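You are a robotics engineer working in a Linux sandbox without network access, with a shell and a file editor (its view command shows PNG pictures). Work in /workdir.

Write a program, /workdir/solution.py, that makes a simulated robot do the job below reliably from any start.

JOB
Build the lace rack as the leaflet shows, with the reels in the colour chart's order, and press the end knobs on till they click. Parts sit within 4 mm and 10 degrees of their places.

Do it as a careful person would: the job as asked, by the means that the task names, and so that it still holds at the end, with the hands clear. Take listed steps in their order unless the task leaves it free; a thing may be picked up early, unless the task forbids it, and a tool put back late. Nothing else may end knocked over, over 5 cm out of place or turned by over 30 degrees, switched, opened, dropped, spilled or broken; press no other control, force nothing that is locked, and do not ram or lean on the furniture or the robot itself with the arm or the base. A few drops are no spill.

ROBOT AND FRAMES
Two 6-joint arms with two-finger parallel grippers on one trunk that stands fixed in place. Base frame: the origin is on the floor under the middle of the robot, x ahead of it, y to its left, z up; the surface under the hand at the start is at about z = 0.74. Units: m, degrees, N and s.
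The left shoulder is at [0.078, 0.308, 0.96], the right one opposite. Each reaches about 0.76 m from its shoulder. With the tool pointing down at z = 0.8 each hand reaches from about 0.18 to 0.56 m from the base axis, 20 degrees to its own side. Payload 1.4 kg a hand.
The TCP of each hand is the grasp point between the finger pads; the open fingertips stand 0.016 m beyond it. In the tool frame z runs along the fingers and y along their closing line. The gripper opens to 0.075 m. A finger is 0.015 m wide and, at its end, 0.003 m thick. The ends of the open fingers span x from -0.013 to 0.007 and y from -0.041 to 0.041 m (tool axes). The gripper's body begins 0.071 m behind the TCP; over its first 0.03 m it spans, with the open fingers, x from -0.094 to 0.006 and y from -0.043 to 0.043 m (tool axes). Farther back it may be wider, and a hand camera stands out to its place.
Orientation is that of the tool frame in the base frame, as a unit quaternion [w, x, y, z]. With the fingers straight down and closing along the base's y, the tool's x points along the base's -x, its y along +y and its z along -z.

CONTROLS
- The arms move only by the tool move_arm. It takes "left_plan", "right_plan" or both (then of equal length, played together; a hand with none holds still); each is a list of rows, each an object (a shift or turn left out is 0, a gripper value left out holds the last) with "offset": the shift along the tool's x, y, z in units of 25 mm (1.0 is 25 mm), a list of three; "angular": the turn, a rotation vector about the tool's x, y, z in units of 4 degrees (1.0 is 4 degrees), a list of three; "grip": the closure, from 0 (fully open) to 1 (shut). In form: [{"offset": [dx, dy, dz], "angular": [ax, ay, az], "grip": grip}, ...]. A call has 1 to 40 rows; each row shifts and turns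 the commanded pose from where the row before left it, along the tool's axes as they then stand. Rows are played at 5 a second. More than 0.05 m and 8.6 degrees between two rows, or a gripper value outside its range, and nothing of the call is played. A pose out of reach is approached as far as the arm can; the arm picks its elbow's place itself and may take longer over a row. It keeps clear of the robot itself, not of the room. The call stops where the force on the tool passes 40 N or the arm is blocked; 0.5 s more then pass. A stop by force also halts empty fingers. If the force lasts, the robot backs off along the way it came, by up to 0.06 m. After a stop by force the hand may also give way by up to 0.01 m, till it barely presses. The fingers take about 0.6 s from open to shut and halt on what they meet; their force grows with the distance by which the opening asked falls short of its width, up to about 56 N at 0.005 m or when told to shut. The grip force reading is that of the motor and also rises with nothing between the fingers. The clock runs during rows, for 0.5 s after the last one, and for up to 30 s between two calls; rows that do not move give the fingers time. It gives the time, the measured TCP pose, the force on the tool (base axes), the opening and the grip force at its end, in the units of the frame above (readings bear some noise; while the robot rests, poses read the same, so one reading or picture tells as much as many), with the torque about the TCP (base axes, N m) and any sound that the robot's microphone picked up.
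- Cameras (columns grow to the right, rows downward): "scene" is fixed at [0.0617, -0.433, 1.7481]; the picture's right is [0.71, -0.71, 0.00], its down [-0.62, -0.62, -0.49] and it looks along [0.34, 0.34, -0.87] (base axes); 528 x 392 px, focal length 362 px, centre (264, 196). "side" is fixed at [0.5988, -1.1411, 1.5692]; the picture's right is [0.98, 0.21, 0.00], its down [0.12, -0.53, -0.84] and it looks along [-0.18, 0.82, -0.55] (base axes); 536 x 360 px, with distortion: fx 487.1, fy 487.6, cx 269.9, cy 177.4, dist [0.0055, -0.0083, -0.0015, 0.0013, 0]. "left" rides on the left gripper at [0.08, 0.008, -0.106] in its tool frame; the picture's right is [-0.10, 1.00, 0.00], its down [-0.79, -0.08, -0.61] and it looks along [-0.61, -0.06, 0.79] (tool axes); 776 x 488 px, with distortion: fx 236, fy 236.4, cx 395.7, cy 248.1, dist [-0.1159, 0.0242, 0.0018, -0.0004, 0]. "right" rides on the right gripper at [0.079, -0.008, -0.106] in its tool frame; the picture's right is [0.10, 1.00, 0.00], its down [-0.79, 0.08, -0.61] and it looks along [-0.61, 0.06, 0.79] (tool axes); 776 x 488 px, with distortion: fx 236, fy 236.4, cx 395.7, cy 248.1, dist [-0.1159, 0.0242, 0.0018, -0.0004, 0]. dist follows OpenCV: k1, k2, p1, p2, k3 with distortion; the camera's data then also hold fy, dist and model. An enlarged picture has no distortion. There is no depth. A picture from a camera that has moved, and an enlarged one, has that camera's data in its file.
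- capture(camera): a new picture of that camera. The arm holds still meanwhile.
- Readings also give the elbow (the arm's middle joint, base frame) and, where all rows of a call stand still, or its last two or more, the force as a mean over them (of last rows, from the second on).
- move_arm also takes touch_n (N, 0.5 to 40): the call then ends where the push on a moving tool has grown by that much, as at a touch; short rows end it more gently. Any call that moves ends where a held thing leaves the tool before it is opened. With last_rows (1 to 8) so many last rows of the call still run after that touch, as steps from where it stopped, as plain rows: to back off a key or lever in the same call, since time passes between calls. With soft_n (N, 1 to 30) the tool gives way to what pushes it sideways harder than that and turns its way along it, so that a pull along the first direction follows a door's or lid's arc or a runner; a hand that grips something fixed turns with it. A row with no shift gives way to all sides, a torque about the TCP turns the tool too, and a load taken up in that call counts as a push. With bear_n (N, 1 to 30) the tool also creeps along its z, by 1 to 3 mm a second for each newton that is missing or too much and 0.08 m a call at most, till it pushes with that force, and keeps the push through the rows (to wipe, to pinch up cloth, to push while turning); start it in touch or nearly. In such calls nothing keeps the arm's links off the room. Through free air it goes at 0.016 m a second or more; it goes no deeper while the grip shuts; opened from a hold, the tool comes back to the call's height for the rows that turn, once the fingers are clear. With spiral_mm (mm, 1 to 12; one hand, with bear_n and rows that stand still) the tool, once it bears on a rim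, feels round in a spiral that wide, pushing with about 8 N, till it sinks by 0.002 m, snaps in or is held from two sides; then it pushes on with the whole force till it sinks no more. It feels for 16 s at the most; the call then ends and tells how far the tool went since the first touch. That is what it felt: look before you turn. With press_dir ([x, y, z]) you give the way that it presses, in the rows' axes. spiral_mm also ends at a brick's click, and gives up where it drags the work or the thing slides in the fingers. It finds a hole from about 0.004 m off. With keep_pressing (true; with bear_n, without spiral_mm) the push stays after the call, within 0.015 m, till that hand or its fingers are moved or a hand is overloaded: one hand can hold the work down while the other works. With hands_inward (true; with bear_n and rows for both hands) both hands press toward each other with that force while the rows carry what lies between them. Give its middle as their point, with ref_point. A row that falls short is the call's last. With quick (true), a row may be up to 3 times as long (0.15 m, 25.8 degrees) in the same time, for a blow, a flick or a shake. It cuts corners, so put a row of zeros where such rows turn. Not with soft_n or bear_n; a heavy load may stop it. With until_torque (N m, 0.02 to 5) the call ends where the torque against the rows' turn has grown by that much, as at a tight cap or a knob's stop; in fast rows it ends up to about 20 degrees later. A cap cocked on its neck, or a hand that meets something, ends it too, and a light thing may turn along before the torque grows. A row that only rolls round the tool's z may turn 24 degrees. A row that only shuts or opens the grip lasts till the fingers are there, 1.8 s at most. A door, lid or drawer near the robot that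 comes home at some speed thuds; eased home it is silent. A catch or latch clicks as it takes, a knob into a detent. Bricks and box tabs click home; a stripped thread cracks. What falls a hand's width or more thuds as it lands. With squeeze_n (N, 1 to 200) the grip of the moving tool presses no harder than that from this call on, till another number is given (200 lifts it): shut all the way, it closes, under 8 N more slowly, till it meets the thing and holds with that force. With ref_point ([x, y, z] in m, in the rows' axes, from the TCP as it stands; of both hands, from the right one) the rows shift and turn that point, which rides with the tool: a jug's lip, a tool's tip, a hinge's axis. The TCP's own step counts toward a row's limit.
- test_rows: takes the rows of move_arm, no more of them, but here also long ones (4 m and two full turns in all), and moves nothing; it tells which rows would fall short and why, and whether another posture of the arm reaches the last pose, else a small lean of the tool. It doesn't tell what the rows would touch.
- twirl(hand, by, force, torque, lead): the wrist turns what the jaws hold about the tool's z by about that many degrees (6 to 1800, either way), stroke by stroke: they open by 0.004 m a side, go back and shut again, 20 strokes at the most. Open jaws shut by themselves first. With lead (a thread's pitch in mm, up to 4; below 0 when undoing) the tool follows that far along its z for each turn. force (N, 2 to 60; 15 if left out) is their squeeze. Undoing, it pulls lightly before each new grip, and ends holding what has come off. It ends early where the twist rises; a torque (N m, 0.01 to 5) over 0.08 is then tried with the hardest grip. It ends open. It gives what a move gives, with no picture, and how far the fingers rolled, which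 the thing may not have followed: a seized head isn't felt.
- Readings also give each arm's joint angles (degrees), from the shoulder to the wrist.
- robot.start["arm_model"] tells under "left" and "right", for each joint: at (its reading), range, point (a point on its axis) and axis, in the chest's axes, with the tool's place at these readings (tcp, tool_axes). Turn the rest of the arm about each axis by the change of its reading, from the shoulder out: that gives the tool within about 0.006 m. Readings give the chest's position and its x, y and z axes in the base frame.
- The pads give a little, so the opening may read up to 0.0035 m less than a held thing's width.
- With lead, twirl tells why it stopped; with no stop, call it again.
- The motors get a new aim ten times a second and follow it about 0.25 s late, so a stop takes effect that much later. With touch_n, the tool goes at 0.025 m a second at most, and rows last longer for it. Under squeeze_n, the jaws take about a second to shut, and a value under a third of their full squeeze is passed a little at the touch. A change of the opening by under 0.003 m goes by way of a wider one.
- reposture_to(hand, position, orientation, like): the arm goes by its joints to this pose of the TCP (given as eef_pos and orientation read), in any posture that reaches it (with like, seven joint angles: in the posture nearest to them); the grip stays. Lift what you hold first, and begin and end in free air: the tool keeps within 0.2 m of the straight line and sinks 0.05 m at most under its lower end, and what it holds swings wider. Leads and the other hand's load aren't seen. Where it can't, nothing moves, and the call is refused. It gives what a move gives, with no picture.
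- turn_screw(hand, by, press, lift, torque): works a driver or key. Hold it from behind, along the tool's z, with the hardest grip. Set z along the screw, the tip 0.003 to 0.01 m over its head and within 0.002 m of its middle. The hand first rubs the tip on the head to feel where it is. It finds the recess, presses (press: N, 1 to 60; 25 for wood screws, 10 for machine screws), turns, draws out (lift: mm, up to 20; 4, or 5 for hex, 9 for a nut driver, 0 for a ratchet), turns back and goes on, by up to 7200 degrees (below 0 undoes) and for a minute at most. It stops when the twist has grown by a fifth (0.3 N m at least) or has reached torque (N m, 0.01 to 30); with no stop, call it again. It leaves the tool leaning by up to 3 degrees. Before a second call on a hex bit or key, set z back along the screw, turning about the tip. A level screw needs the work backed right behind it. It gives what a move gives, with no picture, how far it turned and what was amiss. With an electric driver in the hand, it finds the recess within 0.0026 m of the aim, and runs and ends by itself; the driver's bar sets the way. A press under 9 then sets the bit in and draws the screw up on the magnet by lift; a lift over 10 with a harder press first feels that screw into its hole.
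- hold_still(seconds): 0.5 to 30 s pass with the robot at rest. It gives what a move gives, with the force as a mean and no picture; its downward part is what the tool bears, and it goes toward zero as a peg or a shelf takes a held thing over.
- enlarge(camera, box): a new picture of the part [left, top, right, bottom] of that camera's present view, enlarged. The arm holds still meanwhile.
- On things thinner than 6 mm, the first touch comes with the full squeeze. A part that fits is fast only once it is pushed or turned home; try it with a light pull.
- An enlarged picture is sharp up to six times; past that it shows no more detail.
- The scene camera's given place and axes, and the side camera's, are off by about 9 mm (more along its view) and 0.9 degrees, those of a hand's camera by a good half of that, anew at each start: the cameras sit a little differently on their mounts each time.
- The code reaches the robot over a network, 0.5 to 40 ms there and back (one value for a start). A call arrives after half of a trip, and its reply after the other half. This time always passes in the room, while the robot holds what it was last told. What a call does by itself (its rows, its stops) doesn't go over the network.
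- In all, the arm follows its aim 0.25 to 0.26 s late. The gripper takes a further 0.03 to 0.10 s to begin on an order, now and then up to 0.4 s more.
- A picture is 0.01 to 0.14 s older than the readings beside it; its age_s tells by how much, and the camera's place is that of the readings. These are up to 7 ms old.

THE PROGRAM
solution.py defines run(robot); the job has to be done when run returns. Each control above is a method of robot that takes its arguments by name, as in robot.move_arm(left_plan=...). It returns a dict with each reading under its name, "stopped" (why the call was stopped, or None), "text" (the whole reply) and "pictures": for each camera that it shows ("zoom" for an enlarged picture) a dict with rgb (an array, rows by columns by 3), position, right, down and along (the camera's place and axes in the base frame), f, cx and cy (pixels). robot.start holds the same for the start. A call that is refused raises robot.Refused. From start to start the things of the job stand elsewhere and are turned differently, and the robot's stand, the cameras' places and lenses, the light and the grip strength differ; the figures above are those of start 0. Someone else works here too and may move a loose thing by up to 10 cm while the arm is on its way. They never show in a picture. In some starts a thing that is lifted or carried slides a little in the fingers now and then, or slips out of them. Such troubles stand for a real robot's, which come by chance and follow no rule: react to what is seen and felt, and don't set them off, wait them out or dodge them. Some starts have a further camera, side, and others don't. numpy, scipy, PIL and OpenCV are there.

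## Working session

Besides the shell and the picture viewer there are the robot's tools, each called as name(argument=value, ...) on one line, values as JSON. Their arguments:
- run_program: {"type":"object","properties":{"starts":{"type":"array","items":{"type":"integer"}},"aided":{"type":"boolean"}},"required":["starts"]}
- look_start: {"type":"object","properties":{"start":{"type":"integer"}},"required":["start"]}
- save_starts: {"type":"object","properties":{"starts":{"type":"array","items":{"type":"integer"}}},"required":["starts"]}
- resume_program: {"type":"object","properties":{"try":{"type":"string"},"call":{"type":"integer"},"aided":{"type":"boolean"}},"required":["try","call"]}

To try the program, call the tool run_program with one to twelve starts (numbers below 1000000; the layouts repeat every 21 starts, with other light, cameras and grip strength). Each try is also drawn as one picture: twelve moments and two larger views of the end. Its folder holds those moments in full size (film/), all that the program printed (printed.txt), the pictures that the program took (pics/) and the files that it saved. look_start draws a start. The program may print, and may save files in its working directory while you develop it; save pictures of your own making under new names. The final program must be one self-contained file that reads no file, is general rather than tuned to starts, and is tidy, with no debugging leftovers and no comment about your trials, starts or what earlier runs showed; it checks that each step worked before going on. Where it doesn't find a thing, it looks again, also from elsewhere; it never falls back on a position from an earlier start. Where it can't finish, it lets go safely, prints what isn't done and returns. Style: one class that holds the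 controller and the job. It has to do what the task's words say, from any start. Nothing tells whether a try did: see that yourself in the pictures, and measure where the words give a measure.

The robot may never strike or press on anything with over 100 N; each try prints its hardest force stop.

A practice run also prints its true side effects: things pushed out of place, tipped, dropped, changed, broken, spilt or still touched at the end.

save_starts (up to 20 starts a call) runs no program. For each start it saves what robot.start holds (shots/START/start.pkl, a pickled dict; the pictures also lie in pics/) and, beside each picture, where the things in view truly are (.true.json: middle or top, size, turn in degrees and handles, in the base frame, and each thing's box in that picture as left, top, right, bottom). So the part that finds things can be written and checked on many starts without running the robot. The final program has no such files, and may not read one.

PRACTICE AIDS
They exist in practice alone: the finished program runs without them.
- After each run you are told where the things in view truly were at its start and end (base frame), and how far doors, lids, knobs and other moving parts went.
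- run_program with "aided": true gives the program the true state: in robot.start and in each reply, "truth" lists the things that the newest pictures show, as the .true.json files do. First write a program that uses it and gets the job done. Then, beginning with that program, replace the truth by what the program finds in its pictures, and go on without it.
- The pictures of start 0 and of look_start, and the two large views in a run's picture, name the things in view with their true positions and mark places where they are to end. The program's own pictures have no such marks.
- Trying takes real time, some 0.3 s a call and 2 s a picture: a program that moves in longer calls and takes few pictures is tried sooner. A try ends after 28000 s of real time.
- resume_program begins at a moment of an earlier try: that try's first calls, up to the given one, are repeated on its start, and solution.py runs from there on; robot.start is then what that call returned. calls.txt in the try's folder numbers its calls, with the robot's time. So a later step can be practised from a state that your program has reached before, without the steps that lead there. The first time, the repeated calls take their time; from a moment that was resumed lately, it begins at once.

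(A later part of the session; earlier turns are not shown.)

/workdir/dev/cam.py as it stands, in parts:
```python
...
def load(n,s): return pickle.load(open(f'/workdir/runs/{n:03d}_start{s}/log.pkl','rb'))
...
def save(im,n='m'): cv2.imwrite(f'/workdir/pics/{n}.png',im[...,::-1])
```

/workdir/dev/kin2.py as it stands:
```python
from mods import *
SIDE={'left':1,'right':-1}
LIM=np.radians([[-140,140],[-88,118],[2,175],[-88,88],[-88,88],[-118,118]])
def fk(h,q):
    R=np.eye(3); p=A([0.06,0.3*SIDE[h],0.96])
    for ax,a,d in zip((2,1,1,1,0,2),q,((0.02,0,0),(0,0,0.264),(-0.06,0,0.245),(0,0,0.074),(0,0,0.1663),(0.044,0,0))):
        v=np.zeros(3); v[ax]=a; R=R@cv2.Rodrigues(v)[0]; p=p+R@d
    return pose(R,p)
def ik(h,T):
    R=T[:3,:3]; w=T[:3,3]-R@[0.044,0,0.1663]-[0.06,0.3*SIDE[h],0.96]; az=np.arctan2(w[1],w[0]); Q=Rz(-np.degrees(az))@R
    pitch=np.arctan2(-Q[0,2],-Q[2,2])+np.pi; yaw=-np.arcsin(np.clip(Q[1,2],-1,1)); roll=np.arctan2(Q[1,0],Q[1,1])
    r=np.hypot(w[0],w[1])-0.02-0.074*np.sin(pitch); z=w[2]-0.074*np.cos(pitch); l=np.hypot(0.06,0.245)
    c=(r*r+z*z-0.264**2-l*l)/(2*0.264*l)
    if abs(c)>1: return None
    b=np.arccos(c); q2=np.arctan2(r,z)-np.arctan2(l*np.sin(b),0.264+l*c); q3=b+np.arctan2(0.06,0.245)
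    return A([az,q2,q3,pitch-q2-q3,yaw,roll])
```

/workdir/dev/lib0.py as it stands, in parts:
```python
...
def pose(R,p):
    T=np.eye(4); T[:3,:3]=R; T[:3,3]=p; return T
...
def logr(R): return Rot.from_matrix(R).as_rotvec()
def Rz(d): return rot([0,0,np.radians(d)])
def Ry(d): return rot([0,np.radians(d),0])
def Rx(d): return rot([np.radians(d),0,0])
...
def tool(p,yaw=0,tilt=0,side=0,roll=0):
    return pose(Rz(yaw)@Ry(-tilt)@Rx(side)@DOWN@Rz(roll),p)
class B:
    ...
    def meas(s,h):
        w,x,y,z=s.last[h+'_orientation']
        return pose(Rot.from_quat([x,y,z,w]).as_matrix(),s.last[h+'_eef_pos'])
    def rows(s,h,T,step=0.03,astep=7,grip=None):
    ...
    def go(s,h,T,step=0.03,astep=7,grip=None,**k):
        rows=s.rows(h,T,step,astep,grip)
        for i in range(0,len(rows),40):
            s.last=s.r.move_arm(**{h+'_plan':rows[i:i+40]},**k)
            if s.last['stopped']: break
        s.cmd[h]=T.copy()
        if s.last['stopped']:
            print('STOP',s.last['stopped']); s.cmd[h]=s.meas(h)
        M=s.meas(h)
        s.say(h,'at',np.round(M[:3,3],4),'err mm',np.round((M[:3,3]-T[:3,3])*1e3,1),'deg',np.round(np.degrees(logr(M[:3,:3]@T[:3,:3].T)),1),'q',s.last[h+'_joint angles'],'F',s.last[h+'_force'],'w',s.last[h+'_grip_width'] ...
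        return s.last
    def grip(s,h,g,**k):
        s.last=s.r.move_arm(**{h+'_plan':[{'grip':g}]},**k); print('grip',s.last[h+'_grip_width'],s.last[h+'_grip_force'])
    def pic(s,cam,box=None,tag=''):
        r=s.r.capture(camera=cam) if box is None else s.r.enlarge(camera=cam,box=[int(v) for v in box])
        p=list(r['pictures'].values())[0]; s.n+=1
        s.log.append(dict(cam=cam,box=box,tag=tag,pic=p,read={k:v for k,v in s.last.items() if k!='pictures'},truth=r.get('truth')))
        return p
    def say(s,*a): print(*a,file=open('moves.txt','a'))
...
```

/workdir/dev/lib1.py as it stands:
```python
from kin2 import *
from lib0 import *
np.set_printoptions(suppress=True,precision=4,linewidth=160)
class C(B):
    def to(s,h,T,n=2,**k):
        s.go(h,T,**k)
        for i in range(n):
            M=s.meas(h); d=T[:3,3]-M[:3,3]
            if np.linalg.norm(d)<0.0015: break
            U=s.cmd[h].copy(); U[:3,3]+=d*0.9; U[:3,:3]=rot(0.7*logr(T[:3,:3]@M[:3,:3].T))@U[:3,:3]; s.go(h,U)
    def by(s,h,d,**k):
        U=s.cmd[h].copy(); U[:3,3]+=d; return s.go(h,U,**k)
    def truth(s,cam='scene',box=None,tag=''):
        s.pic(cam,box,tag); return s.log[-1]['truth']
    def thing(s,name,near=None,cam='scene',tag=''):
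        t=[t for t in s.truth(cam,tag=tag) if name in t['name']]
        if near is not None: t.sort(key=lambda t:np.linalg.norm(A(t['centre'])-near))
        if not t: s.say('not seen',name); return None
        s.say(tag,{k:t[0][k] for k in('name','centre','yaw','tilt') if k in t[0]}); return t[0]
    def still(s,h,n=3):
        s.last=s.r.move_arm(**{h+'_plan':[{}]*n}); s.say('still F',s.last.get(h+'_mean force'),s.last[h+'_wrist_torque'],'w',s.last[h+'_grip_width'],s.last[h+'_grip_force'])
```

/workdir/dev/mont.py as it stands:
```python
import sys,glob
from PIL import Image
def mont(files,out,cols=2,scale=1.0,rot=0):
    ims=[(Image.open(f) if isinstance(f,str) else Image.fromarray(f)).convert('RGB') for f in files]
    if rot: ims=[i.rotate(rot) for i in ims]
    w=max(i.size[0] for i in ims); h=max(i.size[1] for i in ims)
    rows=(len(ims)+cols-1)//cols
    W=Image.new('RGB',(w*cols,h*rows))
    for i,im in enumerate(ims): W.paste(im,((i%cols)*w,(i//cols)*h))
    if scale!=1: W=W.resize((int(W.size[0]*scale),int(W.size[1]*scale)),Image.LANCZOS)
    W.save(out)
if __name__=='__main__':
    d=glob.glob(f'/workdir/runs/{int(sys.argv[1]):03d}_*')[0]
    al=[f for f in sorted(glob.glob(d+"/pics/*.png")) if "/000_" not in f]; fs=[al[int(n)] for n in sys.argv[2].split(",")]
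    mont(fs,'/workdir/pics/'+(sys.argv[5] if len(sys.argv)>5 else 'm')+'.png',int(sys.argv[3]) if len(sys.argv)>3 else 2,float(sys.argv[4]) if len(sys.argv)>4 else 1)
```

View /workdir/pics/m.png

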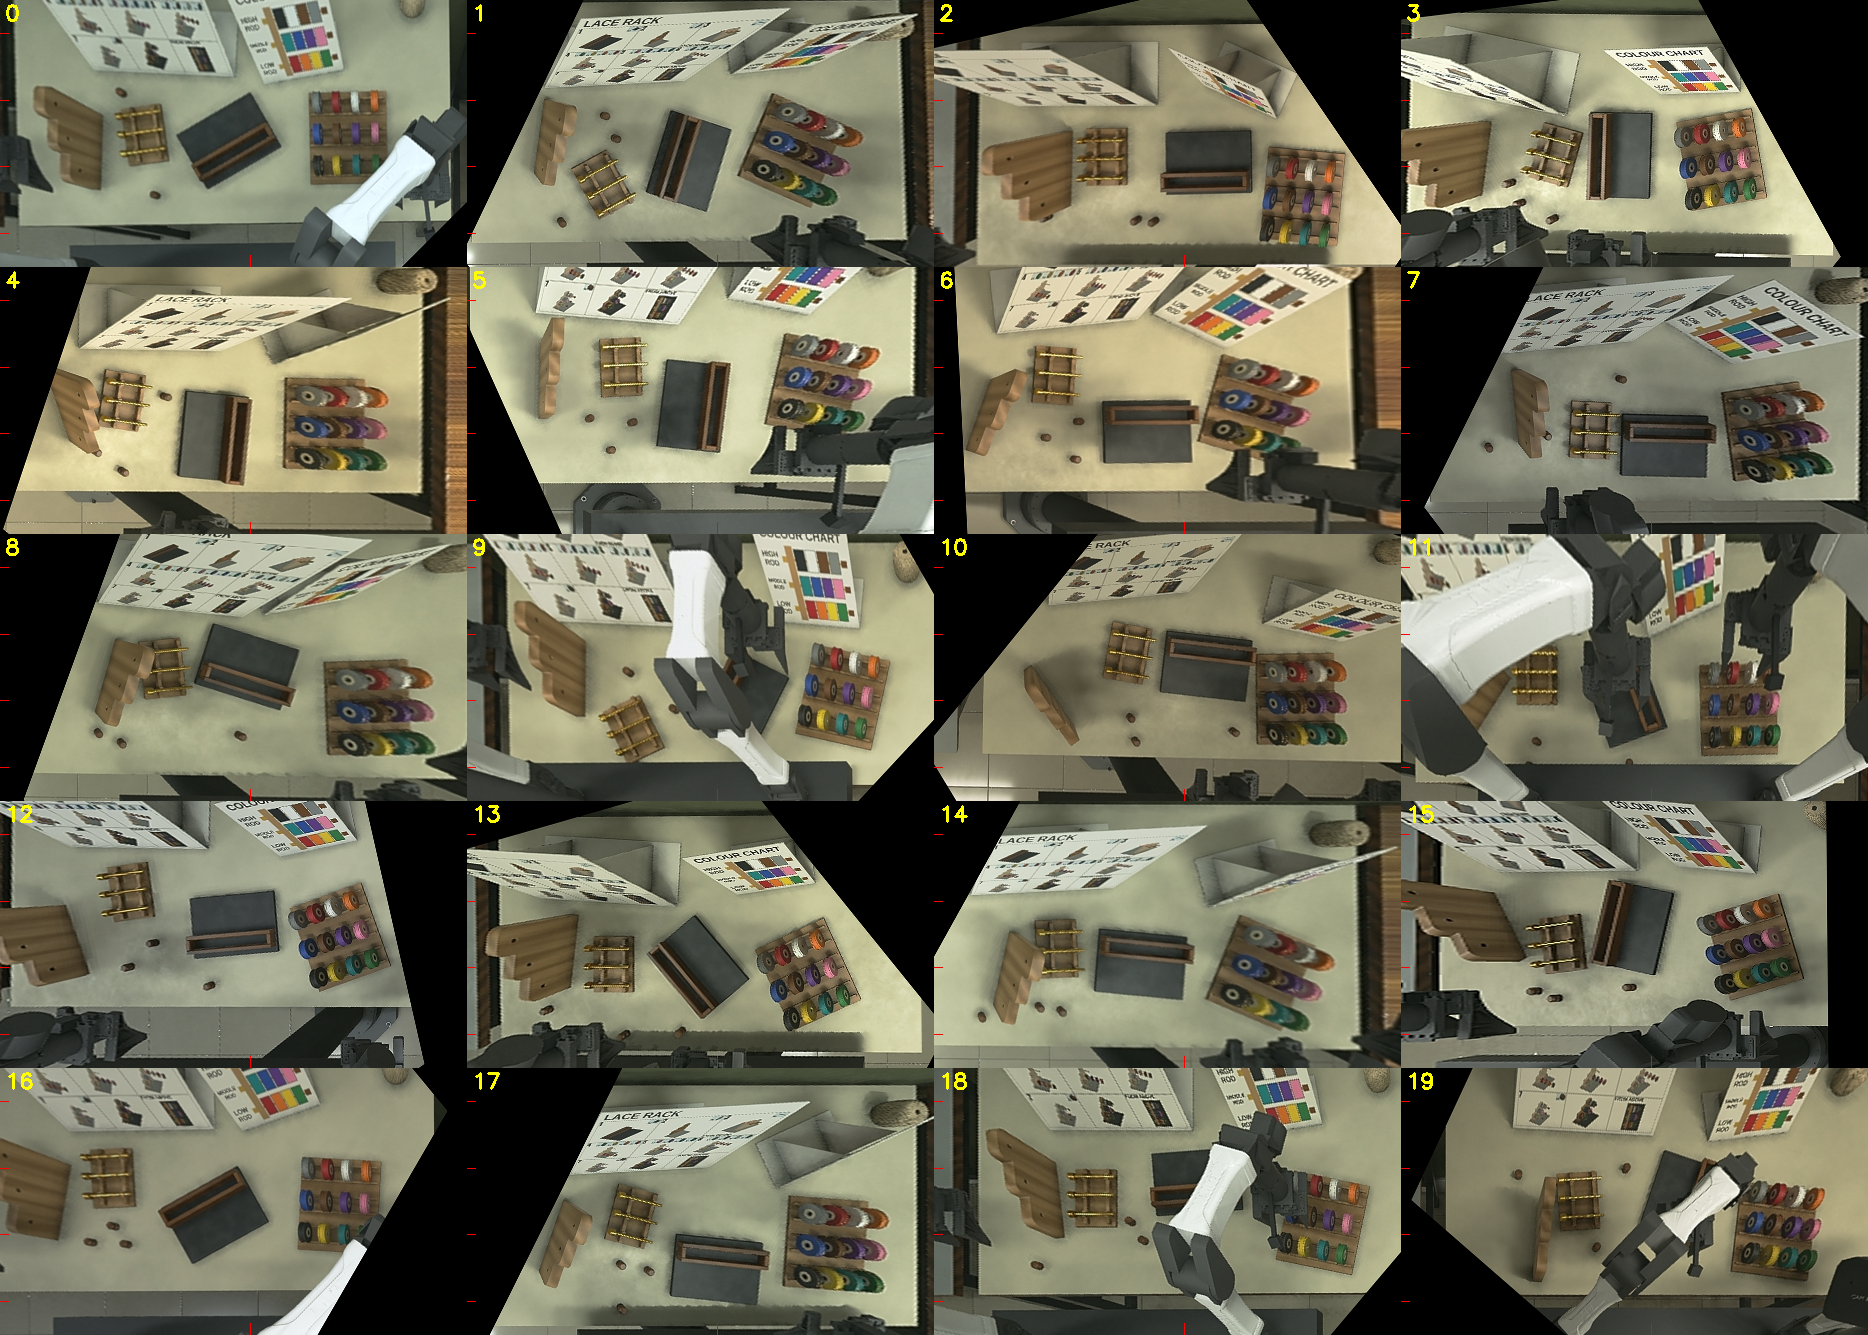

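```bash
cd /workdir; cat > solution.py <<'E'
import sys; sys.path.insert(0,'/workdir/dev')
from lib1 import *
def run(robot):
    s=C(robot)
    try: job(s)
    finally: s.save()
def snd(s,tag):
    t=s.last['text']; s.say(tag,[l for l in t.split('\n') if not l.startswith(('left_','right_','chest','t:','truth'))])
def job(s):
    tr=s.r.start['truth']; h='left'
    b=[t for t in tr if 'base' in t['name']][0]; u=[t for t in tr if 'upright' in t['name']][0]
    TB=pose(Rz(b['yaw']),[*b['centre'][:2],0.74]); TU=pose(Rz(u['yaw']),[*u['centre'][:2],0.74])
    p=tf(TU,[0,0.005,0.121]); yaw=u['yaw']+90; t=15
    s.go(h,tool(p+[0,0,0.12],yaw,t)); s.pic(h)
    s.to(h,tool(p,yaw,t)); s.pic(h); s.grip(h,1); s.still(h); s.thing('upright',cam=h,tag='gripped')
    s.to(h,tool(p+[0,0,0.07],yaw,t),step=0.015); s.still(h); s.thing('upright',cam=h,tag='lifted')
    q=tf(TB,[-0.0477,0.005,0.121+0.012+0.045]); c=tf(TB,[-0.0477,0,0.084+0.012+0.030])
    s.to(h,tool(q,b['yaw']+90,t)); s.still(h)
    s.go('right',tool(tf(TB,[0.12,0,0.16]),90,20)); s.pic('right')
    for i in range(4):
        u=s.thing('upright',cam=h,tag='over'); d=c-u['centre']; U=s.cmd[h].copy(); U[:3,3]+=d; U[:3,:3]=Rz(b['yaw']-u['yaw'])@U[:3,:3]
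        if np.linalg.norm(d)<0.0015: break
        s.go(h,U); s.still(h)
    s.pic('right'); s.pic('right',[250,100,550,290])
    for i in range(5):
        s.by(h,[0,0,-0.016],step=0.004); snd(s,'down'); s.still(h); s.thing('upright',cam='right',tag='down')
    s.grip(h,0); s.by(h,[0,0,0.12]); s.thing('upright',cam=h,tag='free'); s.thing('base',cam=h)
E
```

```text
(no output)
```

run_program(starts=[3], aided=true)

```text
start 3: the program ran to its end; ended at 44 s after 51 calls; force stops 0; side effects: none; picture: runs/011_start3/film.png
truly, at the start (base frame, m): rack base middle [0.43, 0.093, 0.757], turned -91.0 degrees; stepped upright middle [0.413, 0.52, 0.824], turned -96.0 degrees; brass rod middle [0.372, 0.302, 0.764], turned -15.0 degrees; lace reel middle [0.502, -0.168, 0.776], turned 0.0 degrees; lace reel middle [0.523, -0.276, 0.776], turned 0.0 degrees; lace reel middle [0.325, -0.201, 0.776], turned 0.0 degrees; lace reel middle [0.346, -0.309, 0.776], turned 0.0 degrees; brass rod middle [0.427, 0.288, 0.764], turned 166.0 degrees; lace reel middle [0.336, -0.255, 0.776], turned 0.0 degrees; lace reel middle [0.404, -0.131, 0.776], turned 0.0 degrees; lace reel middle [0.424, -0.239, 0.776], turned 0.0 degrees; lace reel middle [0.434, -0.293, 0.776], turned 0.0 degrees; brass rod middle [0.479, 0.274, 0.764], turned -15.0 degrees; lace reel middle [0.315, -0.147, 0.776], turned 0.0 degrees; lace reel middle [0.513, -0.222, 0.776], turned 0.0 degrees; lace reel middle [0.414, -0.185, 0.776], turned 0.0 degrees
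truly, at the end (base frame, m): rack base middle [0.43, 0.093, 0.757], turned -91.0 degrees; stepped upright middle [0.43, 0.151, 0.848], turned -91.0 degrees; brass rod middle [0.372, 0.302, 0.764], turned -15.0 degrees; lace reel middle [0.502, -0.168, 0.776], turned 0.0 degrees; lace reel middle [0.523, -0.276, 0.776], turned 0.0 degrees; lace reel middle [0.325, -0.201, 0.776], turned 0.0 degrees; lace reel middle [0.346, -0.309, 0.776], turned 0.0 degrees; brass rod middle [0.427, 0.288, 0.764], turned 166.0 degrees; lace reel middle [0.336, -0.255, 0.776], turned 0.0 degrees; lace reel middle [0.404, -0.131, 0.776], turned 0.0 degrees; lace reel middle [0.424, -0.239, 0.776], turned 0.0 degrees; lace reel middle [0.434, -0.293, 0.776], turned 0.0 degrees; brass rod middle [0.479, 0.274, 0.764], turned -15.0 degrees; lace reel middle [0.315, -0.147, 0.776], turned 0.0 degrees; lace reel middle [0.513, -0.222, 0.776], turned 0.0 degrees; lace reel middle [0.414, -0.185, 0.776], turned 0.0 degrees
grip 0.0277 55.1
grip 0.0751 1.0
```

```bash
cd /workdir; cut -c1-200 runs/011_start3/moves.txt; ls runs/011_start3/pics | grep png | tr '\n' ' '
```

```text
left at [0.4168 0.5174 0.9835] err mm [-1.2 -2.1  2.5] deg [ 0.5 -0.1  0.1] q [-31.2, 29.8, 0.0, 65.1, 72.7, 81.4, -36.2] F [-8.1, -6.4, -4.8] w 0.0751
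left at [0.4194 0.5202 0.8678] err mm [1.4 0.7 6.8] deg [ 0.6 -0.2  0.2] q [-31.4, 32.4, 0.0, 87.7, 47.3, 81.4, -36.4] F [1.1, 0.8, 2.6] w 0.0751
left at [0.4181 0.5196 0.8612] err mm [1.4 0.8 6.3] deg [ 1.  -0.4  0.3] q [-31.4, 32.5, 0.0, 89.0, 45.9, 81.4, -36.4] F [3.6, 2.1, 1.1] w 0.0751
still F [1.21, 0.1, 2.64] [0.12, 0.22, -0.04] w 0.0277 55.0
gripped {'name': 'stepped upright', 'centre': [0.413, 0.519, 0.824], 'yaw': -94.0, 'tilt': 1}
left at [0.4115 0.5151 0.909 ] err mm [ -6.5  -4.4 -22. ] deg [-1.3  3.1 -0.4] q [-31.3, 32.1, 0.0, 78.5, 60.8, 81.3, -36.8] F [-0.5, 0.2, -7.4] w 0.0277
left at [0.4172 0.5202 0.9285] err mm [ -6.6  -3.2 -22.3] deg [-1.2  3.3 -0.5] q [-31.5, 31.1, 0.0, 75.6, 62.4, 81.2, -36.9] F [5.2, 2.4, -5.5] w 0.0277
left at [0.4174 0.5199 0.9301] err mm [ -7.1  -2.9 -23. ] deg [-1.4  4.  -0.5] q [-31.5, 31.0, 0.0, 75.4, 62.6, 81.2, -36.7] F [-4.9, -4.5, -8.6] w 0.0277
still F [0.34, -0.14, -6.88] [0.05, 0.03, -0.04] w 0.0277 54.4
lifted {'name': 'stepped upright', 'centre': [0.411, 0.519, 0.893], 'yaw': -93.0, 'tilt': 3}
left at [0.4274 0.144  0.9058] err mm [ -8.4   3.4 -12.2] deg [ 0.2  1.9 -0.4] q [22.8, 27.2, 0.0, 86.8, 53.9, 94.9, 20.9] F [-7.4, 4.2, -6.8] w 0.0277
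left at [0.4359 0.141  0.9168] err mm [ -7.5   3.4 -12.2] deg [ 0.7  2.1 -0.1] q [23.0, 28.0, 0.0, 83.1, 55.9, 95.8, 21.4] F [1.5, 0.5, -4.1] w 0.0277
still F [-3.1, 1.72, -5.46] [-0.01, 0.0, -0.04] w 0.0277 54.7
right at [ 0.4269 -0.0309  0.9017] err mm [-1.  -3.9  1.7] deg [-0.5  0.1 -0.6] q [34.8, 37.5, 0.0, 71.7, 59.2, 74.1, -53.0] F [-10.0, -6.5, -2.7] w 0.0749
over {'name': 'stepped upright', 'centre': [0.428, 0.14, 0.88], 'yaw': -88.0, 'tilt': 3}
left at [0.4409 0.1413 0.9087] err mm [-5.4  3.1 -6.3] deg [0.9 1.8 0.4] q [22.8, 28.9, 0.0, 83.7, 53.9, 95.4, 18.7] F [2.7, -1.6, -1.8] w 0.0277
still F [0.48, -0.56, -2.57] [0.04, 0.03, 0.05] w 0.0277 54.9
over {'name': 'stepped upright', 'centre': [0.433, 0.14, 0.872], 'yaw': -91.0, 'tilt': 2}
left at [0.437  0.1429 0.8996] err mm [-7.1  4.  -9.4] deg [1.2 2.3 0.3] q [22.9, 28.9, 0.0, 85.7, 52.5, 95.4, 18.7] F [1.8, -1.3, -3.8] w 0.0277
still F [1.67, -0.84, -3.0] [0.09, 0.06, 0.06] w 0.0277 55.1
over {'name': 'stepped upright', 'centre': [0.428, 0.142, 0.863], 'yaw': -91.0, 'tilt': 3}
left at [0.437  0.1429 0.8993] err mm [ -9.9   5.3 -12.7] deg [1.3 2.4 0.3] q [22.9, 29.0, 0.0, 85.6, 52.6, 95.4, 18.7] F [-6.5, 2.1, -6.3] w 0.0277
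still F [-6.15, 2.18, -6.2] [0.07, -0.02, 0.03] w 0.0277 55.3
over {'name': 'stepped upright', 'centre': [0.428, 0.142, 0.863], 'yaw': -91.0, 'tilt': 3}
left at [0.4413 0.1408 0.902 ] err mm [ -8.5   4.5 -13. ] deg [1.1 2.2 0.3] q [22.9, 29.7, 0.0, 83.9, 53.3, 95.4, 18.7] F [-6.7, 2.3, -6.2] w 0.0277
still F [-5.82, 2.64, -6.1] [0.01, -0.05, 0.03] w 0.0277 54.9
left at [0.4439 0.1397 0.8981] err mm [-5.9  3.4 -0.9] deg [1.  1.8 0.3] q [22.9, 30.2, 0.0, 84.2, 52.2, 95.5, 18.7] F [3.1, -2.6, 4.8] w 0.0277
down ["left joints allow a turn about the tool's z of: [50.0, -100.0]"]
still F [3.47, -2.1, 3.4] [0.02, -0.27, 0.06] w 0.0277 54.7
down {'name': 'stepped upright', 'centre': [0.436, 0.139, 0.862], 'yaw': -91.0, 'tilt': 2}
left at [0.4397 0.1404 0.8939] err mm [-10.1   4.1  10.9] deg [0.8 2.2 0.1] q [22.9, 29.7, 0.0, 85.8, 51.4, 95.2, 18.7] F [5.2, -2.4, 8.9] w 0.0277
down ["left joints allow a turn about the tool's z of: [140.0, -100.0]"]
still F [4.84, -2.12, 8.86] [0.1, 0.39, 0.09] w 0.0277 55.6
down {'name': 'stepped upright', 'centre': [0.432, 0.14, 0.858], 'yaw': -91.0, 'tilt': 1}
left at [0.4395 0.1411 0.8929] err mm [-10.3   4.8  25.9] deg [0.6 1.2 0.1] q [22.9, 28.8, 0.0, 87.4, 49.7, 95.2, 18.6] F [1.3, -1.4, 14.5] w 0.0277
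down ["left joints allow a turn about the tool's z of: [140.0, -100.0]"]
still F [1.04, -0.8, 14.34] [0.12, 0.37, 0.13] w 0.0277 54.9
down {'name': 'stepped upright', 'centre': [0.432, 0.14, 0.858], 'yaw': -91.0, 'tilt': 1}
left at [0.4398 0.141  0.8921] err mm [-10.    4.7  41.1] deg [0.3 0.6 0.2] q [22.9, 28.2, 0.0, 88.7, 48.3, 95.3, 18.6] F [-1.5, 0.2, 20.7] w 0.0277
down ["left joints allow a turn about the tool's z of: [90.0, -100.0]"]
still F [-1.57, 0.45, 20.47] [0.09, 0.24, 0.13] w 0.0277 55.1
down {'name': 'stepped upright', 'centre': [0.432, 0.14, 0.858], 'yaw': -91.0, 'tilt': 2}
left at [0.44   0.1418 0.8909] err mm [-9.8  5.5 55.9] deg [ 0.1 -0.1  0.3] q [22.8, 27.6, 0.0, 89.8, 47.0, 95.4, 18.6] F [-5.8, 1.5, 26.6] w 0.0277
down ["left joints allow a turn about the tool's z of: [70.0, -100.0]"]
still F [-5.52, 1.86, 26.67] [0.07, 0.15, 0.14] w 0.0277 55.2
down {'name': 'stepped upright', 'centre': [0.432, 0.14, 0.858], 'yaw': -91.0, 'tilt': 2}
left at [0.4499 0.1381 0.9452] err mm [ 0.1  1.8 -9.8] deg [0.9 0.5 0.4] q [22.9, 29.4, 0.0, 74.6, 61.4, 95.8, 18.7] F [-3.1, 2.6, -3.6] w 0.0748
free {'name': 'stepped upright', 'centre': [0.43, 0.151, 0.848], 'yaw': -91.0, 'tilt': 8}
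 {'name': 'rack base', 'centre': [0.43, 0.093, 0.757], 'yaw': -91.0, 'tilt': 0}
000_left.png 000_right.png 000_scene.png 000_side.png 002_left.png 006_left.png 009_left.png 015_left.png 021_right.png 022_left.png 026_left.png 029_left.png 032_left.png 036_right.png 037_zoom.png 040_right.png 044_right.png 047_right.png 051_right.png 054_right.png 058_left.png 059_left.png 
```

```bash
cd /workdir; python3 - <<'E'
import sys; sys.path.insert(0,'dev')
import mont
d='runs/011_start3/pics/'
mont.mont([d+f+'.png' for f in('006_left','032_left','036_right','037_zoom','054_right','058_left')],'pics/m.png',2,1)
E
```

```text
(no output)
```

View /workdir/pics/m.png

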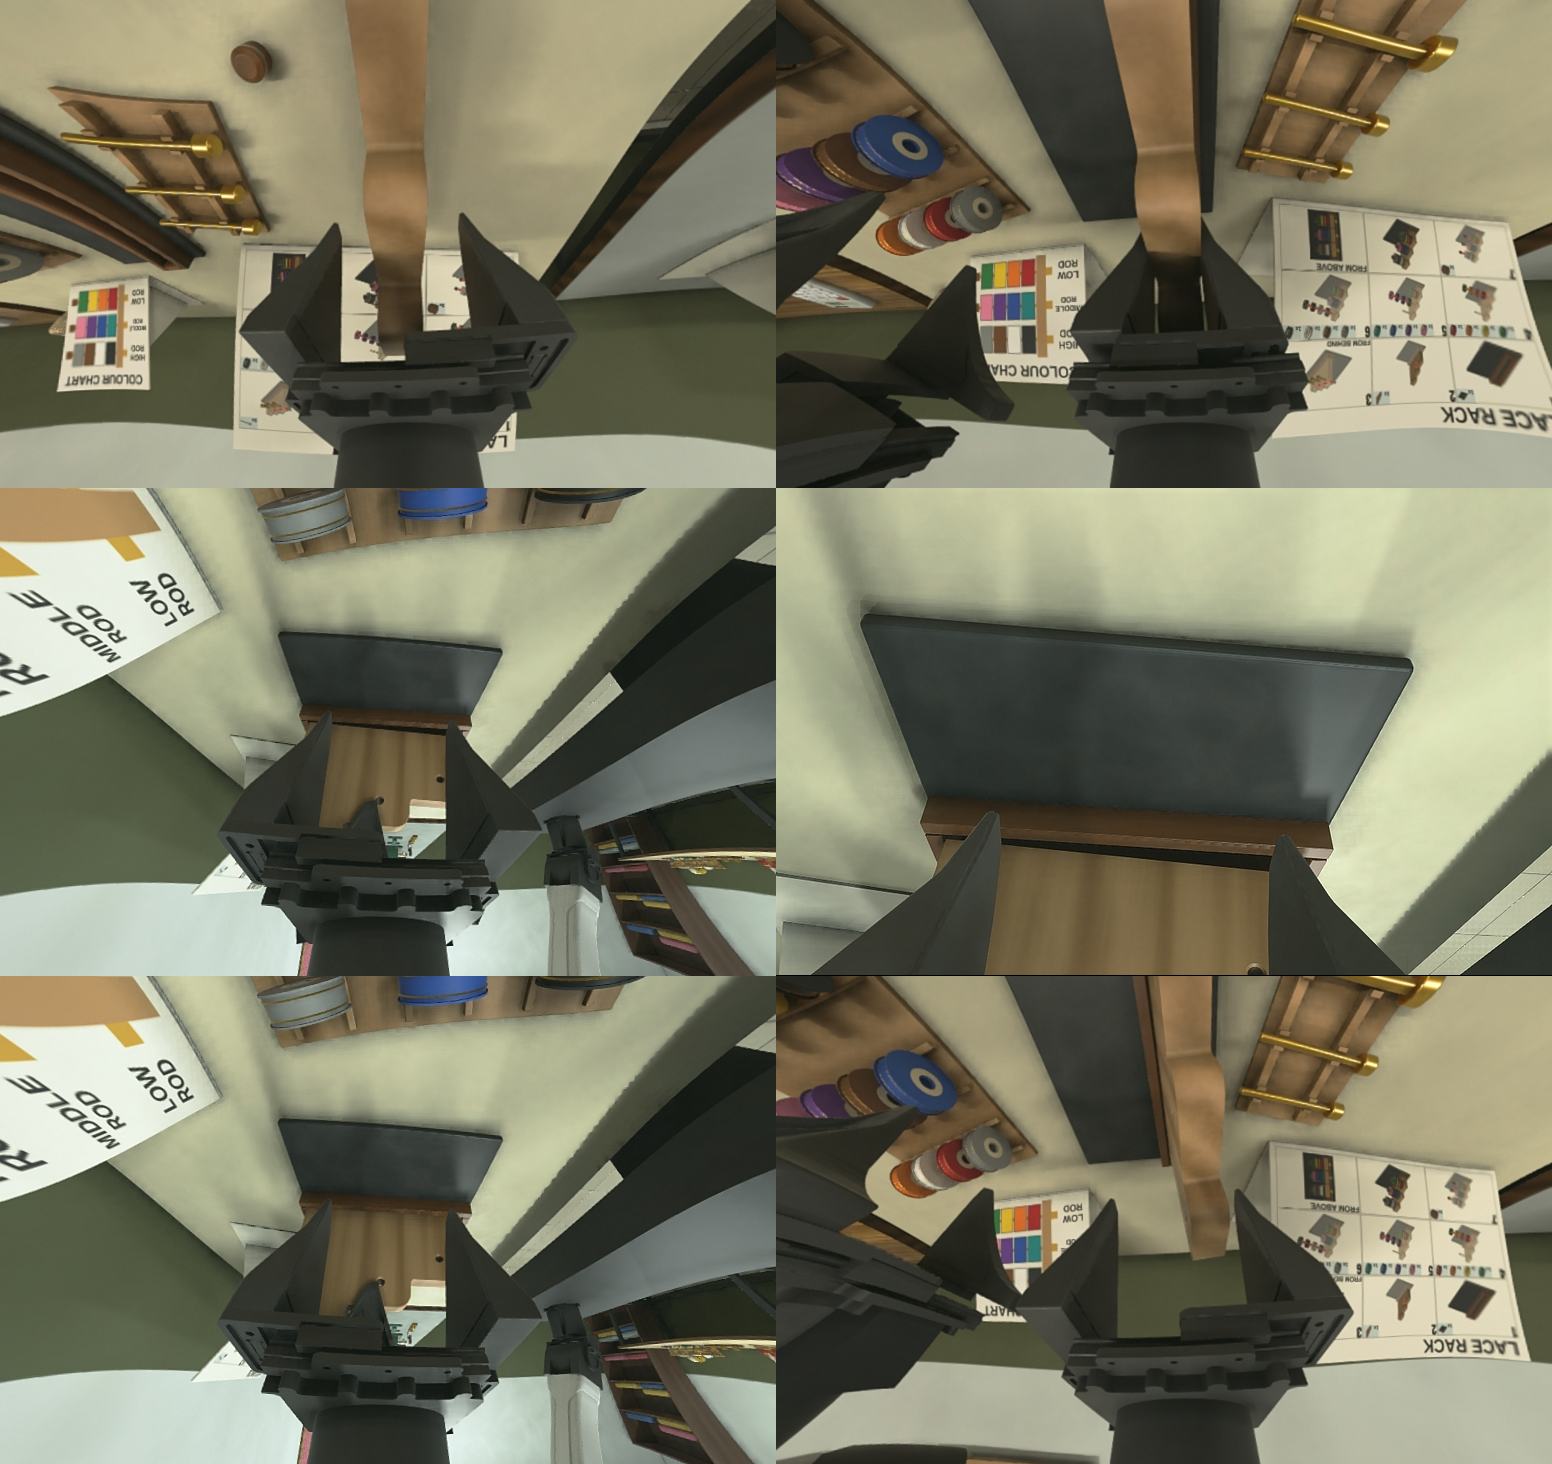

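```bash
cd /workdir; python3 - <<'E'
s=open('dev/lib0.py').read()
s=s.replace("        M=s.meas(h)\n        s.say(h,'at'","        M=s.meas(h); pickle.dump((h,s.cmd[h],M,{k:v for k,v in s.last.items() if k.startswith(h)}),open('cmd.pkl','ab'))\n        ex=[l for l in s.last['text'].split('\\n') if not l.startswith(('left_','right_','chest','t:','truth')) and 'joints allow' not in l]\n        if ex: s.say('  >>',ex)\n        s.say(h,'at'")
s=s.replace(",'q',s.last[h+'_joint angles']","")
open('dev/lib0.py','w').write(s)
E
cat > solution.py <<'E'
import sys; sys.path.insert(0,'/workdir/dev')
from lib1 import *
def run(robot):
    s=C(robot)
    try: job(s)
    finally: s.save()
def job(s):
    tr=s.r.start['truth']; h='left'
    b=[t for t in tr if 'base' in t['name']][0]; u=[t for t in tr if 'upright' in t['name']][0]
    TB=pose(Rz(b['yaw']),[*b['centre'][:2],0.74]); TU=pose(Rz(u['yaw']),[*u['centre'][:2],0.74])
    p=tf(TU,[0,0.012,0.121]); yaw=u['yaw']+90; t=15
    s.go(h,tool(p+[0,0,0.12],yaw+2,t))
    s.to(h,tool(p,yaw-2,t)); s.grip(h,1); s.still(h)
    G=inv(TU)@s.meas(h)
    s.to(h,tool(p+[0,0,0.08],yaw,t),step=0.015,n=1)
    c=A([-0.014,-0.1125,0])
    def at(d,a,bb): return TB@pose(np.eye(3),A([-0.0477,0,0.034])+c+d)@pose(Rx(a)@Ry(-bb),[0,0,0])@pose(np.eye(3),-c)@G
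    T=at([0.007,0.010,0.010],5,7); s.to(h,T); s.still(h); s.thing('upright',cam=h,tag='over')
    off=s.cmd[h]@inv(T)
    s.go('right',tool(tf(TB,[0.10,0,0.20]),90,45)); s.pic('right')
    for d,a,bb in(([0.007,0.010,-0.010],5,7),([-0.012,-0.010,-0.012],5,7),([-0.010,-0.008,-0.02],2,3),([-0.004,-0.004,-0.03],0,0),([0,0,-0.05],0,0),([0,0,-0.07],0,0),([0,0,-0.09],0,0)):
        s.go(h,off@at(d,a,bb),step=0.004,astep=1); s.thing('upright',cam='right',tag='down')
    s.by(h,[0,0,0.05]); s.by(h,[0,0,0.04]);s.thing('upright',cam='right',tag='pull'); s.by(h,[0,0,-0.04])
    s.grip(h,0); s.by(h,[0,0,0.12]); s.thing('upright',cam=h,tag='free'); s.thing('base',cam=h)
E
```

```text
(no output)
```

run_program(starts=[3], aided=true)

```text
start 3: the program ran to its end; ended at 37 s after 36 calls; force stops 0; side effects: none; picture: runs/012_start3/film.png
truly, at the start (base frame, m): rack base middle [0.43, 0.093, 0.757], turned -91.0 degrees; stepped upright middle [0.413, 0.52, 0.824], turned -96.0 degrees; brass rod middle [0.372, 0.302, 0.764], turned -15.0 degrees; lace reel middle [0.502, -0.168, 0.776], turned 0.0 degrees; lace reel middle [0.523, -0.276, 0.776], turned 0.0 degrees; lace reel middle [0.325, -0.201, 0.776], turned 0.0 degrees; lace reel middle [0.346, -0.309, 0.776], turned 0.0 degrees; brass rod middle [0.427, 0.288, 0.764], turned 166.0 degrees; lace reel middle [0.336, -0.255, 0.776], turned 0.0 degrees; lace reel middle [0.404, -0.131, 0.776], turned 0.0 degrees; lace reel middle [0.424, -0.239, 0.776], turned 0.0 degrees; lace reel middle [0.434, -0.293, 0.776], turned 0.0 degrees; brass rod middle [0.479, 0.274, 0.764], turned -15.0 degrees; lace reel middle [0.315, -0.147, 0.776], turned 0.0 degrees; lace reel middle [0.513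, -0.222, 0.776], turned 0.0 degrees; lace reel middle [0.414, -0.185, 0.776], turned 0.0 degrees
truly, at the end (base frame, m): rack base middle [0.43, 0.093, 0.757], turned -91.0 degrees; stepped upright middle [0.444, 0.131, 0.858], turned -90.0 degrees; brass rod middle [0.372, 0.302, 0.764], turned -15.0 degrees; lace reel middle [0.502, -0.168, 0.776], turned 0.0 degrees; lace reel middle [0.523, -0.276, 0.776], turned 0.0 degrees; lace reel middle [0.325, -0.201, 0.776], turned 0.0 degrees; lace reel middle [0.346, -0.309, 0.776], turned 0.0 degrees; brass rod middle [0.427, 0.288, 0.764], turned 166.0 degrees; lace reel middle [0.336, -0.255, 0.776], turned 0.0 degrees; lace reel middle [0.404, -0.131, 0.776], turned 0.0 degrees; lace reel middle [0.424, -0.239, 0.776], turned 0.0 degrees; lace reel middle [0.434, -0.293, 0.776], turned 0.0 degrees; brass rod middle [0.479, 0.274, 0.764], turned -15.0 degrees; lace reel middle [0.315, -0.147, 0.776], turned 0.0 degrees; lace reel middle [0.513, -0.222, 0.776], turned 0.0 degrees; lace reel middle [0.414, -0.185, 0.776], turned 0.0 degrees
grip 0.0278 54.9
grip 0.0744 0.0
```

```bash
cd /workdir; cut -c1-200 runs/012_start3/moves.txt | tail -n +6; tail -3 runs/012_start3/calls.txt | cut -c1-200
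```

```text
left at [0.4244 0.5186 0.937 ] err mm [ -4.5  -2.5 -23.3] deg [-1.4  3.2 -0.5] F [-0.9, -1.5, -7.7] w 0.0278
left at [0.4256 0.1571 0.9007] err mm [-16.1   8.2 -14.7] deg [ 1.6  3.7 -0.3] F [-5.7, 2.1, -5.1] w 0.0278
left at [0.4431 0.1497 0.914 ] err mm [-13.    8.2 -14.6] deg [ 1.8  3.5 -0.1] F [-7.3, 4.5, -6.1] w 0.0278
left at [0.4445 0.1482 0.9145] err mm [-10.3   7.4 -15.4] deg [ 2.1  3.5 -0.2] F [-1.4, 2.2, -3.9] w 0.0278
still F [1.63, 0.41, -3.84] [0.04, 0.04, -0.05] w 0.0278 55.4
over {'name': 'stepped upright', 'centre': [0.433, 0.145, 0.878], 'yaw': -91.0, 'tilt': 8}
right at [ 0.4231 -0.0092  0.9404] err mm [-5.2 -2.2  0.4] deg [-0.7  0.6 -0.4] F [-4.7, -1.2, -0.9] w 0.0749
left at [0.4457 0.1468 0.9002] err mm [-10.2   6.6  -9.7] deg [ 2.   3.  -0.3] F [-2.2, 1.4, -2.5] w 0.0278
down {'name': 'stepped upright', 'centre': [0.435, 0.144, 0.864], 'yaw': -91.0, 'tilt': 8}
left at [0.4336 0.1573 0.8995] err mm [-2.8 -2.1 -6.8] deg [0.2 1.3 0.3] F [6.0, -1.8, -0.1] w 0.0278
down {'name': 'stepped upright', 'centre': [0.423, 0.15, 0.864], 'yaw': -91.0, 'tilt': 10}
left at [0.4417 0.1497 0.892 ] err mm [-4.   1.2 -0.8] deg [-0.9  0.6 -0.2] F [-4.3, 2.3, -1.7] w 0.0278
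down {'name': 'stepped upright', 'centre': [0.429, 0.146, 0.857], 'yaw': -91.0, 'tilt': 7}
left at [0.4455 0.1399 0.8925] err mm [-9.1  4.2 13.7] deg [ 0.2  0.6 -0.3] F [-11.7, 5.3, 4.2] w 0.0278
down {'name': 'stepped upright', 'centre': [0.432, 0.139, 0.857], 'yaw': -91.0, 'tilt': 3}
left at [0.4459 0.1387 0.8919] err mm [-13.8   7.6  32.7] deg [ 0.6  0.7 -0.2] F [-12.7, 6.3, 13.3] w 0.0278
down {'name': 'stepped upright', 'centre': [0.432, 0.139, 0.858], 'yaw': -91.0, 'tilt': 2}
left at [0.4463 0.1385 0.891 ] err mm [-14.5   8.   51.8] deg [ 0.6  0.7 -0.2] F [-8.2, 3.1, 24.2] w 0.0278
down {'name': 'stepped upright', 'centre': [0.432, 0.139, 0.858], 'yaw': -91.0, 'tilt': 2}
left at [0.4456 0.1385 0.8863] err mm [-16.3   8.5  67. ] deg [ 0.9  1.  -0.1] F [-9.8, 3.8, 30.7] w 0.0278
down {'name': 'stepped upright', 'centre': [0.432, 0.139, 0.858], 'yaw': -91.0, 'tilt': 2}
left at [0.4462 0.1381 0.8925] err mm [-15.7   8.1  23.2] deg [ 0.9  1.5 -0.2] F [-13.3, 5.1, 9.1] w 0.0278
left at [0.4505 0.1359 0.899 ] err mm [-11.4   5.9 -10.3] deg [1.2 2.3 0.1] F [-8.9, 4.6, -6.5] w 0.0278
pull {'name': 'stepped upright', 'centre': [0.437, 0.136, 0.863], 'yaw': -90.0, 'tilt': 2}
left at [0.4568 0.1338 0.893 ] err mm [-5.1  3.8 23.7] deg [0.4 0.1 0.1] F [2.8, -1.5, 13.0] w 0.0278
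left at [0.4619 0.1324 0.9812] err mm [ 0.   2.4 -8.1] deg [0.6 0.5 0. ] F [-6.3, 3.3, -4.1] w 0.0744
free {'name': 'stepped upright', 'centre': [0.444, 0.131, 0.858], 'yaw': -90.0, 'tilt': 0}
 {'name': 'rack base', 'centre': [0.43, 0.093, 0.757], 'yaw': -91.0, 'tilt': 0}
34 37.3 s move_arm
35 37.4 s capture
36 37.4 s capture
```

```bash
cd /workdir/dev; cat > m16.py <<'E'
from lib1 import *
import sys
def loadall(f):
    o=[]; f=open(f,'rb')
    while True:
        try: o.append(pickle.load(f))
        except EOFError: return o
def jac(h,q):
    T=fk(h,q); J=np.zeros((6,6))
    for i in range(6):
        d=np.zeros(6); d[i]=1e-6; U=fk(h,q+d); J[:,i]=np.r_[U[:3,3]-T[:3,3],logr(U[:3,:3]@T[:3,:3].T)]*1e6
    return J
if __name__=='__main__':
  D,Tq=[],[]
  for h,Tc,Tm,r in loadall(sys.argv[1]):
    qc,qm=ik(h,Tc),ik(h,Tm)
    if qc is None or qm is None: continue
    tau=jac(h,qm).T@np.r_[r[h+'_force'],r[h+'_wrist_torque']]; D.append(qm-qc); Tq.append(tau)
    print(np.degrees(qm-qc).round(1),tau.round(2))
  D,Tq=A(D),A(Tq); print((D*Tq).sum(0)/(D*D).sum(0))
E
python3 m16.py ../runs/012_start3/cmd.pkl
```

```text
[-0.5 -0.8  0.6 -0.3 -0.9 -0.4] [-0.3   1.58  3.03  2.3   0.11 -0.35]
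[-0.2 -0.7 -0.6  0.4 -0.3 -0.3] [-0.34 -0.8  -0.53  0.02  0.11 -0.1 ]
[-0.3 -0.8 -0.2  0.2 -0.4 -0.2] [-0.5  -1.12 -1.76 -0.96  0.17  0.03]
[-0.1  2.3  1.2 -0.3 -0.3  0.4] [-0.23  3.03  2.26  0.32  0.06  0.01]
[-0.2  2.4  1.4 -0.2 -0.4  0.5] [-0.31  3.09  2.34  0.4   0.03 -0.08]
[ 0.2  0.4  2.2  1.4 -0.1  0.6] [-0.14  2.34  3.34  1.71 -0.01  0.18]
[ 0.3  0.7  1.6  1.6 -0.3  0.5] [ 0.5   2.77  4.21  2.28 -0.3   0.33]
[ 0.2  1.4  0.7  1.9 -0.6  0.6] [ 0.54  1.67  1.79  0.72 -0.27  0.19]
[ 0.2 -0.8  0.8  0.6  0.6  0.6] [ 0.86  0.61  1.61  1.2  -0.2   0.31]
[ 0.   0.9  0.2  2.4 -0.7  0.6] [ 0.16  1.28  1.64  0.87 -0.13  0.12]
[-0.4  1.1 -0.1  0.4 -0.1 -0.7] [ 0.26 -0.02 -1.6  -1.15  0.01 -0.19]
[ 0.4 -0.6  1.  -0.2  1.2  0.2] [0.14 1.2  2.2  1.44 0.15 0.1 ]
[ 0.1 -2.4  0.4  2.6  0.2  0.3] [ 0.1  -1.26  2.26  2.52 -0.09  0.24]
[ 0.1 -4.7 -0.6  6.1 -0.2  0.4] [ 0.45 -4.81  0.13  2.56 -0.3   0.16]
[ 0.1 -6.3 -2.5  9.7 -0.2  0.4] [-0.09 -8.81 -3.77  1.64  0.02  0.09]
[ 0.  -7.9 -3.7 12.9 -0.3  0.3] [ -0.02 -11.44  -5.14   1.7   -0.02   0.04]
[ 0.1 -3.7  0.   5.3 -0.1  0.3] [-0.14 -3.16  1.29  2.74 -0.16  0.16]
[ 0.1 -0.1  2.2  0.4 -0.2 -0. ] [ 0.24  3.23  4.64  2.57 -0.08  0.27]
[ 0.1 -2.5 -1.8  4.5 -0.4  0. ] [-0.16 -5.07 -4.08 -0.7   0.02  0.02]
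[ 0.2  0.2  1.4 -0.9 -0.3  0.2] [ 0.26  1.5   2.55  1.79 -0.12  0.14]
[ 48.3803  73.4155 100.5264  12.3234   3.7593  19.7297]
```

```bash
cd /workdir
cat > solution.py <<'E'
import sys; sys.path.insert(0,'/workdir/dev')
from lib1 import *
def run(robot):
    s=C(robot); rng=np.random.default_rng(1); log=[]
    P={'left':tool([0.42,0.22,0.93],-90,35),'right':tool([0.45,-0.12,0.93],0,30)}
    for h in P: s.go(h,P[h])
    q0={h:ik(h,P[h]) for h in P}; d=np.zeros(6); sg=np.ones(6)
    for i in range(150):
        if i%10==9: step=0
        else:
            flip=(rng.random(6)<0.2)|((np.abs(d)>2.5)&(sg*d>0)); sg=np.where(flip,-sg,sg)
            step=sg*(rng.choice([0.1,0.2,0.4,0.8],6)+flip*rng.choice([0,0.8,1.4],6))
        d=d+step; plan={}
        for h in P:
            T=fk(h,q0[h]+np.radians(d)); plan[h+'_plan']=s.rows(h,T,0.049,8.5); s.cmd[h]=T
        if len(plan['left_plan'])!=len(plan['right_plan']): plan=dict((k,v+[{}]*(2-len(v))) for k,v in plan.items())
        s.last=robot.move_arm(**plan)
        log.append({h:(q0[h]+np.radians(d),s.meas(h),s.last[h+'_joint angles']) for h in P})
    pickle.dump(log,open('steps.pkl','wb'))
E
```

```text
(no output)
```

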